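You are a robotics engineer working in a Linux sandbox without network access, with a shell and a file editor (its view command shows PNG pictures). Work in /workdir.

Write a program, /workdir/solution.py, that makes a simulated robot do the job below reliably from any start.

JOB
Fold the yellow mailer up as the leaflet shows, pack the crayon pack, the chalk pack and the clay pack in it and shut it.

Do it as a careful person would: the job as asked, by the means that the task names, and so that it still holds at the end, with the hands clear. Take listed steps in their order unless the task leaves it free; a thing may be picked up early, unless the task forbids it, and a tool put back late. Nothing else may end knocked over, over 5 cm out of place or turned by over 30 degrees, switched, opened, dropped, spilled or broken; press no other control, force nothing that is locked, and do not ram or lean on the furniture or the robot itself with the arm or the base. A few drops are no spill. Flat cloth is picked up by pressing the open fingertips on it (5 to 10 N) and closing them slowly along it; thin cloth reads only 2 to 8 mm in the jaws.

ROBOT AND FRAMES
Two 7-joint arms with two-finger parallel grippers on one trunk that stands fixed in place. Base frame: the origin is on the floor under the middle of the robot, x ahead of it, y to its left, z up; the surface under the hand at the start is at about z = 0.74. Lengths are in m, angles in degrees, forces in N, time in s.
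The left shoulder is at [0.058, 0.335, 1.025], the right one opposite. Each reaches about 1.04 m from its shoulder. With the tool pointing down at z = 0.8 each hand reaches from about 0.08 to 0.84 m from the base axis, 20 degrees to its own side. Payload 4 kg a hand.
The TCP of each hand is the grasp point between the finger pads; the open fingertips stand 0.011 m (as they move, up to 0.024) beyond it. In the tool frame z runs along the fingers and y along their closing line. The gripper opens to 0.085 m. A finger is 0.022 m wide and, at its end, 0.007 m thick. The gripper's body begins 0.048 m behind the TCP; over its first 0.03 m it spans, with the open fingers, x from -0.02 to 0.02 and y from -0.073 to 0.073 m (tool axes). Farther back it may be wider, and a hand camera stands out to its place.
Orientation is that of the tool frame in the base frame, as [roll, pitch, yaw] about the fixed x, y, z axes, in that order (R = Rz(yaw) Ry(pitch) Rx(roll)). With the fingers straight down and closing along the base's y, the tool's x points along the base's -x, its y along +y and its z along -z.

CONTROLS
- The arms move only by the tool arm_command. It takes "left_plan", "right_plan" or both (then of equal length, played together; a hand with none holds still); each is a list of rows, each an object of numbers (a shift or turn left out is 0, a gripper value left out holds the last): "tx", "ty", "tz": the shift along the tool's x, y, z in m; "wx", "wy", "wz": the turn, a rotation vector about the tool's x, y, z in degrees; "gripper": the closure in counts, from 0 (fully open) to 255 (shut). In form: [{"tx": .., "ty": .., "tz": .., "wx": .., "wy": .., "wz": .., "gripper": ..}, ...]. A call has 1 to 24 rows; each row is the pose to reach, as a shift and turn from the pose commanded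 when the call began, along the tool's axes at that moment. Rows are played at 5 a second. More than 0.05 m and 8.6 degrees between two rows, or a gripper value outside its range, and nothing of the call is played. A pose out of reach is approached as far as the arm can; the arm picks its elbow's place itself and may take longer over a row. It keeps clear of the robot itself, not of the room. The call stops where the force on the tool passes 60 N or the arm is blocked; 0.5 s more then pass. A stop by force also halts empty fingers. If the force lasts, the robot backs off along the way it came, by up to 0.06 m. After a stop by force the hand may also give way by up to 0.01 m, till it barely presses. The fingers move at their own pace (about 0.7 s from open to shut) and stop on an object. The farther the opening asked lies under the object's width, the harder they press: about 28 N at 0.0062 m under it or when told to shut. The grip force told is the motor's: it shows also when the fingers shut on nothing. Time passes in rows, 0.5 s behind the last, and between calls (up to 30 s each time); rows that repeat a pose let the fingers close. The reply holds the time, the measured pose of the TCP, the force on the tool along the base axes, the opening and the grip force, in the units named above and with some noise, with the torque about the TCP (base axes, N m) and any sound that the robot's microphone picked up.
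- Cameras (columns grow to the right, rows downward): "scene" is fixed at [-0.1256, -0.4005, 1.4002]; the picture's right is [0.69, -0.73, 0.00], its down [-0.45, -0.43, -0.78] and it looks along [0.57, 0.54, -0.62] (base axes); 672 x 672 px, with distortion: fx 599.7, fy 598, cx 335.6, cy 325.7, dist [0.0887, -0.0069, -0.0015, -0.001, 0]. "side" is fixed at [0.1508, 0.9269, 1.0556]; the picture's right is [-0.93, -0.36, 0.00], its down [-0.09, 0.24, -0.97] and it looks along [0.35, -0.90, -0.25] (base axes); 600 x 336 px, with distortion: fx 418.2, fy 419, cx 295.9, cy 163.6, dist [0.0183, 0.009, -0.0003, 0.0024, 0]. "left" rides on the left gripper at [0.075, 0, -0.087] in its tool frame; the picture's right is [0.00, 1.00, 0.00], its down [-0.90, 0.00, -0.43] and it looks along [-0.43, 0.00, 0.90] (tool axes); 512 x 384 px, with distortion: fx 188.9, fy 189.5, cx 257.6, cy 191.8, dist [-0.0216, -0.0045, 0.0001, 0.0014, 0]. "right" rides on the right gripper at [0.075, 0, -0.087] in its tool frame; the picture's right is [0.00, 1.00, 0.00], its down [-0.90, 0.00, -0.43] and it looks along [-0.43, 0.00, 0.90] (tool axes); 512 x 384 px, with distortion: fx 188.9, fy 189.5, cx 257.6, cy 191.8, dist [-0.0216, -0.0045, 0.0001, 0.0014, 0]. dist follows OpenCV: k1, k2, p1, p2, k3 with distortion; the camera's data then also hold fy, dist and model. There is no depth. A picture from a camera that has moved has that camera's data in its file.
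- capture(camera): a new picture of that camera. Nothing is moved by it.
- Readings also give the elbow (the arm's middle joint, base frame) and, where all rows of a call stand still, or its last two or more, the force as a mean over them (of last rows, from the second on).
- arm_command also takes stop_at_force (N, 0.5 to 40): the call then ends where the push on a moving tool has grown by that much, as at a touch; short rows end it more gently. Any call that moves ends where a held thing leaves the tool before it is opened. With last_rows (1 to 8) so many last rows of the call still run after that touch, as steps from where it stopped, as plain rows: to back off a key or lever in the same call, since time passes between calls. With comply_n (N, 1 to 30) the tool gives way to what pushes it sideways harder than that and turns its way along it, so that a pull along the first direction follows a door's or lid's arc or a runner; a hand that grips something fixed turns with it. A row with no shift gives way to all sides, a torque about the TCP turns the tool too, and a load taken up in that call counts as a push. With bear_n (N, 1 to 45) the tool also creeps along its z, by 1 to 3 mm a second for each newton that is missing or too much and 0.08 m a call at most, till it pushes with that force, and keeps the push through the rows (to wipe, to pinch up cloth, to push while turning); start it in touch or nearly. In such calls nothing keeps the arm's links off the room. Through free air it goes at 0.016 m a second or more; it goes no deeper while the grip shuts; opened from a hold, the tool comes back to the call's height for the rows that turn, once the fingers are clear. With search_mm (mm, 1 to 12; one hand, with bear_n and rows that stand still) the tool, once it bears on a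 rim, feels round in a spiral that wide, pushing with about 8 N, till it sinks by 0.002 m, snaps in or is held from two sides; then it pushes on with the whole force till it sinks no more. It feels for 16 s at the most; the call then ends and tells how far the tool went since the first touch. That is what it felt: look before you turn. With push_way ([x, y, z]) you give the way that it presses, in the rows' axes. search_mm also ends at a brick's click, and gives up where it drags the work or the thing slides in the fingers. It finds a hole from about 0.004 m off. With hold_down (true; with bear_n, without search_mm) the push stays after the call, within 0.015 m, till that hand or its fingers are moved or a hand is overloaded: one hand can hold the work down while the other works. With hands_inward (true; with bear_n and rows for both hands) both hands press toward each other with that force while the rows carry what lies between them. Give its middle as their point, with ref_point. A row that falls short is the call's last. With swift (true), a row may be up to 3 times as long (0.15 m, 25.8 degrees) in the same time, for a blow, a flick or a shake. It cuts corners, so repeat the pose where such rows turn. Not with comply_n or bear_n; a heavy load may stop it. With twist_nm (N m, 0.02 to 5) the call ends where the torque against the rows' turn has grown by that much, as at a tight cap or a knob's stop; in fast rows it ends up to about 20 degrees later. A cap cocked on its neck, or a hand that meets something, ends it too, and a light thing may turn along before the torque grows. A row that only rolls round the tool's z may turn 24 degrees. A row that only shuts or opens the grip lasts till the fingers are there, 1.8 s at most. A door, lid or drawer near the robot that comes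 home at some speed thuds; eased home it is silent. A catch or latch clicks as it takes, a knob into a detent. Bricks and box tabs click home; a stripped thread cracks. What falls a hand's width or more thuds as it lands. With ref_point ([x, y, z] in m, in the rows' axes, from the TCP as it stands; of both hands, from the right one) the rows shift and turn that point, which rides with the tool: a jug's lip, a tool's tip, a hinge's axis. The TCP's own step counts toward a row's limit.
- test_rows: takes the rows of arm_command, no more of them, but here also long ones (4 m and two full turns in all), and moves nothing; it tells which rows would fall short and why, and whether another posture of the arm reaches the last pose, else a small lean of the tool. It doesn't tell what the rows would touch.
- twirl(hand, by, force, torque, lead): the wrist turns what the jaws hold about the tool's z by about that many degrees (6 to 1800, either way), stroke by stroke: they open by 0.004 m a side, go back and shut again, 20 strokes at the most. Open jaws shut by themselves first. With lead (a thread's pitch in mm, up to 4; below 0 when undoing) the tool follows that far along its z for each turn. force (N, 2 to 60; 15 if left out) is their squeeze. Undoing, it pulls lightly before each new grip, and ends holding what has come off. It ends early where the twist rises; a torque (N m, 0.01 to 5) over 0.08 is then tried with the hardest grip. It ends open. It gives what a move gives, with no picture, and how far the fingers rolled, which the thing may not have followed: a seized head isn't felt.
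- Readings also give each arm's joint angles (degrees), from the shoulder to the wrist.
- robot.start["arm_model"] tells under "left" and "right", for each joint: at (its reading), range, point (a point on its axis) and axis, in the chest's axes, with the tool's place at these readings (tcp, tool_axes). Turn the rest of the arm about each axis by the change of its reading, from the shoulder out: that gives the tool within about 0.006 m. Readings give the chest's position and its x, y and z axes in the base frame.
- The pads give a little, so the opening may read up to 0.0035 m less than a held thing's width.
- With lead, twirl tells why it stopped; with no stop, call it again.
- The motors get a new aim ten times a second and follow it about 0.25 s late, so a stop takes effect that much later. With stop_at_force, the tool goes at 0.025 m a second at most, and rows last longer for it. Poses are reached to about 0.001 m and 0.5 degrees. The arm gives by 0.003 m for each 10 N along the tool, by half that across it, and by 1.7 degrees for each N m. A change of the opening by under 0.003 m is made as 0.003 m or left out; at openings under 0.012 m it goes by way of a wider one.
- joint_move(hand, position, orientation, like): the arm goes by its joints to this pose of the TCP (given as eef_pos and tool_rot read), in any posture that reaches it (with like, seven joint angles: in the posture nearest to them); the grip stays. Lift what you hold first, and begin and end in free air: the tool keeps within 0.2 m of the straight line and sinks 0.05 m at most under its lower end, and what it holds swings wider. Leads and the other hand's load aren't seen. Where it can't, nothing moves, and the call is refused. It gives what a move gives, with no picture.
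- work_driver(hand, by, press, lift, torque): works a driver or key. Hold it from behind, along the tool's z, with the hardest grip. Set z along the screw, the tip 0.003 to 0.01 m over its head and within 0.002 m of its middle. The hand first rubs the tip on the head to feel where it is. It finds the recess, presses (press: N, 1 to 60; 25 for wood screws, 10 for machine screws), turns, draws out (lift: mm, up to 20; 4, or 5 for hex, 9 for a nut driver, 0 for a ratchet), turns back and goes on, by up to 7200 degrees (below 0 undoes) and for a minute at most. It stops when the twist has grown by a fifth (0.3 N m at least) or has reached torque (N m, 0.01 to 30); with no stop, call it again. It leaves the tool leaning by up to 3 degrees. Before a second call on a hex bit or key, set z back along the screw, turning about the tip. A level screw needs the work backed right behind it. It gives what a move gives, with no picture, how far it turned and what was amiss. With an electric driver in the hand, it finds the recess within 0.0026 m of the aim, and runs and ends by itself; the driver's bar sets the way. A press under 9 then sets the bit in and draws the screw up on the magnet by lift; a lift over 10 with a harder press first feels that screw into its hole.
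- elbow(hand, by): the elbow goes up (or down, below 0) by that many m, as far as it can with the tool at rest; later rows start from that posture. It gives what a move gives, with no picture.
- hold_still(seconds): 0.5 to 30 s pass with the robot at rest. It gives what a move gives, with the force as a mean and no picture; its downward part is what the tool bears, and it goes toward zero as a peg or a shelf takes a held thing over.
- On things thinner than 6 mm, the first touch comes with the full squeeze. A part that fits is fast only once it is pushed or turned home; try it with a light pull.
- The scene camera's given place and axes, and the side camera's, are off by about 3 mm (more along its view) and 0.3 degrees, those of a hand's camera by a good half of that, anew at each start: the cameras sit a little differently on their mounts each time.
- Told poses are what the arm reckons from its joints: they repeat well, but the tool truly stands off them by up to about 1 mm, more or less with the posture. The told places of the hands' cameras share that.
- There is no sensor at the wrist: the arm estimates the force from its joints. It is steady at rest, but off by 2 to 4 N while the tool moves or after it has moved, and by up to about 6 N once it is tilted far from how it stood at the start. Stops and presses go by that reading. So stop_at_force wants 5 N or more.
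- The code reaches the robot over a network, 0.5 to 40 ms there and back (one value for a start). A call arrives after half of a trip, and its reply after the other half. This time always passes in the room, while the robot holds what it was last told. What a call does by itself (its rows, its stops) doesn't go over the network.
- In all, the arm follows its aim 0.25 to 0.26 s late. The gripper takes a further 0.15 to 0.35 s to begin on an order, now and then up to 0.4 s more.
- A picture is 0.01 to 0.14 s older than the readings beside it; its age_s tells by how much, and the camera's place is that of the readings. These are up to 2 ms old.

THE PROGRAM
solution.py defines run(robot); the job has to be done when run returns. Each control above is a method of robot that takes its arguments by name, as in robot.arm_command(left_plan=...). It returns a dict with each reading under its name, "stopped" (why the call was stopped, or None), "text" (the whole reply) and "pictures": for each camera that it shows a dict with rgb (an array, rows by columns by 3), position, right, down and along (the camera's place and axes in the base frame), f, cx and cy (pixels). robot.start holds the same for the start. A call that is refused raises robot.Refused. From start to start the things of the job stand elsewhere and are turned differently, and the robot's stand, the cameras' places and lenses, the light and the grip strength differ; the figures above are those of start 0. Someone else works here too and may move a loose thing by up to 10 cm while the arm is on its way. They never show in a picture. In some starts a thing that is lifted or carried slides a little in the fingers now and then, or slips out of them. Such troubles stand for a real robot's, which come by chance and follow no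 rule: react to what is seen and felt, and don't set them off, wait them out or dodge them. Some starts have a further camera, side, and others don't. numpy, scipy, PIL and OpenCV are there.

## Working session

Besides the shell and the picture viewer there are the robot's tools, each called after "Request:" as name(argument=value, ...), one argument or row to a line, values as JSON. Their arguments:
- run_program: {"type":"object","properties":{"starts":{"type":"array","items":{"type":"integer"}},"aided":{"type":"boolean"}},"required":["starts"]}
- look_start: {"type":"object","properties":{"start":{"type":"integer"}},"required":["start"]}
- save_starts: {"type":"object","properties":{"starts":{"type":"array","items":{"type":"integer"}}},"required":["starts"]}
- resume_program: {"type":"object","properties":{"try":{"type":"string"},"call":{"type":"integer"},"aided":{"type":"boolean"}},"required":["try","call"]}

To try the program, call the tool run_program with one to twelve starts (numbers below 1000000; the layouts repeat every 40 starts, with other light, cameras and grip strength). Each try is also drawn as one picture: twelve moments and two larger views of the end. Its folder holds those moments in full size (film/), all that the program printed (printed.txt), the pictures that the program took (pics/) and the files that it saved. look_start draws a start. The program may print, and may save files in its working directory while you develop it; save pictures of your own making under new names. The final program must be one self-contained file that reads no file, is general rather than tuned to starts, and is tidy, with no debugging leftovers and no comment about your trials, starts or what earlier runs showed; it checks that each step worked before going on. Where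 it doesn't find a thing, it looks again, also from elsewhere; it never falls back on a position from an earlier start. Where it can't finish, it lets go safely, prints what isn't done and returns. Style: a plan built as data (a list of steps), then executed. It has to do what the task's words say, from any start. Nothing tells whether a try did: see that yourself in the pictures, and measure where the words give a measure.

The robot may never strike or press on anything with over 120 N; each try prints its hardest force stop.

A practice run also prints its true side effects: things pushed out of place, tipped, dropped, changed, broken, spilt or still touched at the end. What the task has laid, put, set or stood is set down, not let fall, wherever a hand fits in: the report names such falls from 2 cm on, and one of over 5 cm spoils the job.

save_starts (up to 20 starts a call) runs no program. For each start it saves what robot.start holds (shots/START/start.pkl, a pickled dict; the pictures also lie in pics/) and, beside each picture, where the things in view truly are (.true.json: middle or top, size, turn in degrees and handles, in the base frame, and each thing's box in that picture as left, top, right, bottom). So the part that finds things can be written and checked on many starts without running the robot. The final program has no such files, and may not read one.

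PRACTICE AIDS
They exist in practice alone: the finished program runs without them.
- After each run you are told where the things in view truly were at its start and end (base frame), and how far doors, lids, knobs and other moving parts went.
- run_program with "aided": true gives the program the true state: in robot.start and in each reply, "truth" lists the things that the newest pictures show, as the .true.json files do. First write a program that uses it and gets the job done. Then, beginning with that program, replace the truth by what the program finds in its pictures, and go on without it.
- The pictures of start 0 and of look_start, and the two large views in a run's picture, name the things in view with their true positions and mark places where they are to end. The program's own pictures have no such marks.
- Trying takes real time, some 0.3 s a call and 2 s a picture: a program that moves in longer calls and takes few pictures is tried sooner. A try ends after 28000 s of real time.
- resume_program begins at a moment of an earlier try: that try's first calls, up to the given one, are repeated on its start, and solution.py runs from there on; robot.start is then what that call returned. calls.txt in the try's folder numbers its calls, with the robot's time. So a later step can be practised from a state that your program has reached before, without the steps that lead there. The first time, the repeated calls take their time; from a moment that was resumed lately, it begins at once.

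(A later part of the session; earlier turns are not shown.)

View /workdir/v/s.png

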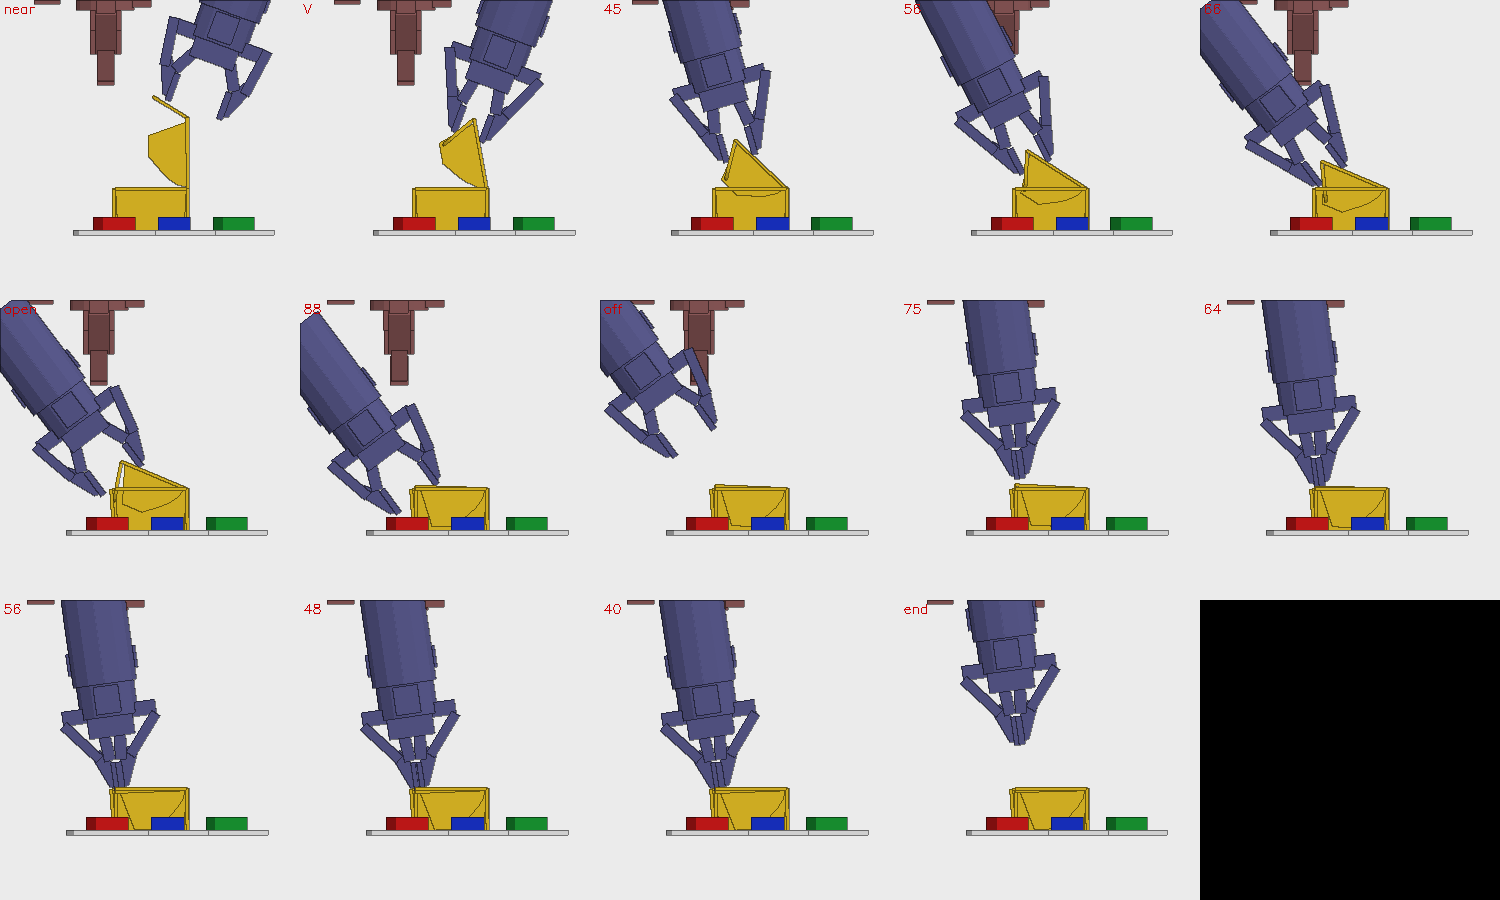

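```bash
cd /workdir; cat tools/mk.sh; cat v/m.py; wc -l dev/*.py tools/*.py
```

```text
cd /workdir; cat dev/lib.py dev/s.py v/m.py > solution.py; python3 -m py_compile solution.py
CAMS=('scene',)
SIM=dict(box=(0.427,0.223,-95),fold={'wall':90,'ear':90,'top':90,'tuck flap':58,'wing':90},stiff=0.75)
def run(robot):
    b=Bot(robot); L=see(b); b.go2([L.low([-260,-60,200],lean(),255)],[L.low([150,-50,250],lean(15,0),255)]); shut(b,see(b)); b.cap('right'); see(b)
   32 dev/ab.py
   18 dev/blank.py
   36 dev/c.py
   19 dev/e1.py
   18 dev/e2.py
   19 dev/e3.py
   30 dev/kin.py
  152 dev/lib.py
    2 dev/main.py
   36 dev/old_side.py
   42 dev/old_side2.py
  206 dev/s.py
   29 dev/shape.py
    7 dev/x.py
   34 tools/avg.py
   24 tools/common.py
   46 tools/dry.py
   13 tools/fing.py
   25 tools/grip.py
    7 tools/lay.py
   11 tools/maps.py
   13 tools/mont.py
   21 tools/reach.py
  172 tools/sim.py
 1012 total
```

```bash
cd /workdir; cat dev/lib.py
```

```text
import time, json, pickle
import numpy as np, cv2
from scipy.spatial.transform import Rotation as Rot, Slerp
from PIL import Image
np.set_printoptions(precision=4, suppress=True, linewidth=200)
A=np.array
def unit(v): v=A(v,float); return v/np.linalg.norm(v)
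def rot(axis,deg): return Rot.from_rotvec(unit(axis)*np.radians(deg)).as_matrix()
def frame(z,x):
    z=unit(z); x=A(x,float); x=unit(x-z*(x@z)); return np.stack([x,np.cross(z,x),z],1)
DOWN=np.diag([-1.,1,-1])
class Bot:
    def __init__(s,robot):
        s.r=robot; s.last=robot.start; s.cmd={}; s.T={}; s.n=0; s.shown={}; s.clicks=0
        for h in ('left','right'): s.sync(h)
        s.absorb(robot.start)
    def absorb(s,rep):
        s.last={**s.last,**rep}
        tr=rep.get('truth')
        if tr:
            for t in (tr['things'] if isinstance(tr,dict) else tr): s.T[t['name']]=t
            s.fresh=[t['name'] for t in (tr['things'] if isinstance(tr,dict) else tr)]
        return rep
    def meas(s,h): return A(s.last[h+'_eef_pos'],float),Rot.from_euler('xyz',s.last[h+'_tool_rot'],degrees=True).as_matrix()
    def force(s,h): return A(s.last[h+'_ft_force'],float)
    def sync(s,h): s.cmd[h]=s.meas(h)
    def rows(s,h,poses):
        p0,R0=s.cmd[h]; out=[]
        for p,R,g in poses:
            t=R0.T@(p-p0); w=np.degrees(Rot.from_matrix(R0.T@R).as_rotvec())
            row=dict(tx=t[0],ty=t[1],tz=t[2],wx=w[0],wy=w[1],wz=w[2]); row={k:float(v) for k,v in row.items()}
            if g is not None: row['gripper']=float(g)
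            out.append(row)
        return out
    def play(s,plans,**kw):
        n=max(len(v) for v in plans.values())
        plans={h:v+[v[-1]]*(n-len(v)) for h,v in plans.items()}
        for i in range(0,n,20):
            part={h:v[i:i+20] for h,v in plans.items()}
            rep=s.absorb(s.r.arm_command(**{h+'_plan':s.rows(h,v) for h,v in part.items()},**kw))
            s.clicks+='click' in rep['text']
            for h,v in part.items(): s.cmd[h]=v[-1][:2]
            for h in part:
                if np.linalg.norm(s.meas(h)[0]-s.cmd[h][0])>0.015+0.0008*np.linalg.norm(s.force(h)) and not rep['stopped']:
                    raise RuntimeError('short '+h+' '+' | '.join(l for l in rep['text'].split('\n') if not l.startswith(('left_e','right_e','chest','left_ft','right_ft'))))
            if rep['stopped']:
                print('STOP',rep['stopped'][:70]); was=dict(s.cmd)
                for h in was: s.sync(h)
                if 'held thing' in rep['stopped']:
                    k=i+int(rep['stopped'].split('row ')[1].split()[0])-1
                    return s.play({h:plans[h][k:] if h in plans else [(*was[h],None)] for h in was},**kw)
                break
        return rep
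    def dense(s,h,way,step=0.04,turn=8.):
        p0,R0=s.cmd[h]; out=[]
        for w in way:
            p,R=A(w[0],float),w[1]; g=w[2] if len(w)>2 else None
            rv=Rot.from_matrix(R0.T@R).as_rotvec()
            n=max(1,int(np.ceil(max(np.linalg.norm(p-p0)/step,np.degrees(np.linalg.norm(rv))/turn)-1e-6)))
            for k in range(1,n+1): out.append((p0+(p-p0)*k/n,R0@Rot.from_rotvec(rv*k/n).as_matrix(),g))
            p0,R0=p,R
        return out
    def go(s,h,*way,step=0.04,turn=8.,**kw): return s.play({h:s.dense(h,way,step,turn)},**kw)
    def go2(s,L,R,step=0.04,turn=8.,**kw): return s.play({'left':s.dense('left',L,step,turn),'right':s.dense('right',R,step,turn)},**kw)
    def cap(s,c):
        return s.absorb(s.r.capture(camera=c))['pictures'][c]
    def show(s,tag,h=None):
        for k in ([h] if h else ['left','right']):
            p,R=s.meas(k); print(f"[{s.last['time']:.1f}] {tag} {k}: p",p,'err',(p-s.cmd[k][0])*1000,'F',s.force(k),'open',s.last[k+'_opening'],'q',s.last[k+'_joint angles'])
    def angles(s,tag="",skip=getattr(np,"SKIP",())):
        m=s.T['yellow mailer']
        print(f"[{s.last['time']:.1f}] {tag}",m['centre'],m['yaw'],m['tilt'],{k[14:]:t['now'] for k,t in s.T.items() if 'now' in t and k in s.fresh and abs(t['now']-s.shown.get(k,0))>1.5}); s.shown.update({k:t['now'] for k,t in s.T.items() if 'now' in t and k in s.fresh and abs(t['now']-s.shown.get(k,0))>1.5})
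    def box(s):
        m=s.T['yellow mailer']; return A([m['centre'][0],m['centre'][1],0.74]),rot([0,0,1],m['yaw'])
def support(R,d,half=(11,7)):
    """offset (mm) from the tip's middle to the tip's farthest point along d"""
    d=A(d,float); o=np.zeros(3)
    for k in (0,1):
        c=R[:,k]@d
        if abs(c)>1e-3: o+=np.sign(c)*half[k]*R[:,k]
    return o
class Loc:
    def __init__(s,o,B): s.o=o; s.B=B
    def tip(s,p,R,g=None,reach=24): return (s.o+s.B@(A(p,float)-R[:,2]*reach)/1000,s.B@R,g)
    def low(s,p,R,g=None):
        p=A(p,float); return s.tip(p-[0,0,support(R,[0,0,-1])[2]],R,g)
def lean(u=0,v=0,spin=0):
    """local tool frame: wrist leans toward +u by u deg and toward +v by v deg; spin 0: camera toward -v; spin 90: camera toward +u"""
    return rot([0,1,0],u)@rot([1,0,0],-v)@rot([0,0,1],spin)@frame([0,0,-1],[0,-1,0])
def brief(b,L,h,tag):
    p,R=b.meas(h); t=L.B.T@(p+R[:,2]*0.024-L.o)*1000
    print(f"[{b.last['time']:.1f}] {tag} {h[0]} tip",t.round(1),'err',(L.B.T@(p-b.cmd[h][0])*1000).round(1),'F',(L.B.T@b.force(h)).round(1))
def where(b):
    """box frame from the truth, refined over the pivots that are fixed to the floor"""
    m=b.T['yellow mailer']; P=[[0,0]]; Q=[m['centre'][:2]]
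    K={'back wall':(0,49),'front wall':(0,-49),'right outer wall':(93.4,0),'left outer wall':(-93.4,0)}
    for k,p in K.items():
        if 'yellow mailer '+k in b.fresh: P.append(p); Q.append(b.T['yellow mailer '+k]['pivot'][:2])
    P=A(P)/1000; Q=A(Q); B=rot([0,0,1],m['yaw'])
    c=(Q-P@B[:2,:2].T).mean(0)
    return Loc(A([c[0],c[1],0.74]),B)
def press(b,L,h,u,v,R,force=35,z0=40):
    b.go(h,L.low([u,v,z0],R,255),L.low([u,v,10],R))
    b.go(h,*[L.low([u,v,2.7-force/3.1],R)]*2,step=0.005); brief(b,L,h,'hold')
def corner(L,p,R,d,g=None):
    """pose with the tip's edge that faces d at p"""
    return L.tip(A(p,float)-11*np.sign(R[:,0]@d)*R[:,0],R,g)
def give(R,F): return R@(A([.72,.72,.31])*(R.T@A(F,float)))
def hold(b,L,h,u,v,R,force=40,z0=40,pre=(0,0)):
    """press on the card at (u,v) with a straight-down force"""
    want=A([pre[0],pre[1],-force],float); p=A([u,v,3.5])
    b.go(h,L.low([u,v,z0],R,255),L.low(p+[0,0,4],R))
    f0=L.B.T@b.force(h); off=give(R,want)
    b.go(h,L.low(p,R),L.low(p+off,R),L.low(p+off,R),step=0.008)
    miss=want+(L.B.T@b.force(h)-f0)
    if np.linalg.norm(miss)>5: off=off+give(R,miss); b.go(h,*[L.low(p+off,R)]*2)
    brief(b,L,h,'hold'); b.back=getattr(b,'back',{}); b.back[h]=[L.low(p,R),L.low(p+[0,0,8],R)]
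def snap(b,tag='',**k):
    if hasattr(type(b.r),'snap'): b.r.snap(tag,**k)
U_,V_,Z_=np.eye(3)
def nose(L,p,R,d,g=None):
    """pose with the corner of the shut fingertips that leads along d at p"""
    return L.tip(A(p,float)-support(R,d),R,g)
def tipat(b,L,h):
    p,R=b.meas(h); return L.B.T@(p+R[:,2]*0.024-L.o)*1000
def arc(hinge,out,th,r):
    t=np.radians(th); return A(hinge,float)+r*(np.cos(t)*A(out,float)+np.sin(t)*Z_)
def edge_lift(b,L,h,o,hinge,out,r,spot,Rh,N=22,to=42):
    """hand o holds the card down at spot; hand h lifts a flat flap by friction on its edge; True if the finger kept it"""
    out=A(out,float); R=lean(); half=11 if out[1] else 7; H=A(hinge,float)
    def e(th): return arc([0,0,0],out,th,1)
    def tip(p): return L.tip(p+half*out,R,255)
    def both(a,c,**k): return b.go2(*((a,c) if h=='left' else (c,a)),**k)
    p=H+r*out
    both([tip(p+8*out+60*Z_)],[L.low([*spot,60],Rh,255)])
    b.go(h,tip(p+8*out+10*Z_)); hold(b,L,o,*spot,Rh,min(48,2.1*N),z0=10); f0=L.B.T@b.force(h); held=b.cmd[o]
    brace=(held[0]+L.B@give(Rh,0.45*N*out)/1000,held[1])
    def felt(th): return (L.B.T@b.force(h)-f0)@e(th)
    down=(3+6*max(0,out[1]))*Z_
    b.go(h,tip(p+8*out-1.5*Z_),tip(p-2*Z_),step=0.006)
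    p=p+give(R,-N*out)-down
    b.play({h:b.dense(h,[tip(p)],0.004),o:b.dense(o,[brace],0.004*0.45)}); b.go(h,tip(p)); brief(b,L,h,f'edge N {felt(0):.1f}')
    th=0; kept=True
    while th<to-3 and kept:
        step=min(6 if th<16 else 12,to-th); fix=np.clip(0.6*(N-felt(th)),-4,4)
        way=[p+r*(e(t)-e(th))+give(R,-N*(e(t)-e(th))-fix*e(t)) for t in np.linspace(th,th+step,int(np.ceil(step/3))+1)[1:]]
        b.go(h,*map(tip,way)); p=way[-1]; q=tipat(b,L,h)-half*out-H; th=max(0,np.degrees(np.arctan2(q[2],q@out)))
        kept=felt(th)>N/3; print(f"   th {th:.1f} r {np.linalg.norm(q):.1f} N {felt(th):.1f} T {-felt(th+90):.1f}",{k[14:]:t['now'] for k,t in b.T.items() if abs(t.get('now',0))>0.5 and k in b.fresh})
    q=H+q
    b.play({h:b.dense(h,[tip(q)],0.006),o:b.dense(o,[held],0.003)})
    b.go(h,tip(q+8*out-3*Z_),tip(H+(r+14)*out+(q[2]-6)*Z_+8*Z_*(not kept)),tip(H+(r+14)*out+70*Z_),step=0.02); b.go(o,*b.back[o],L.low([*spot,60],Rh)); b.angles('released')
    return kept
```

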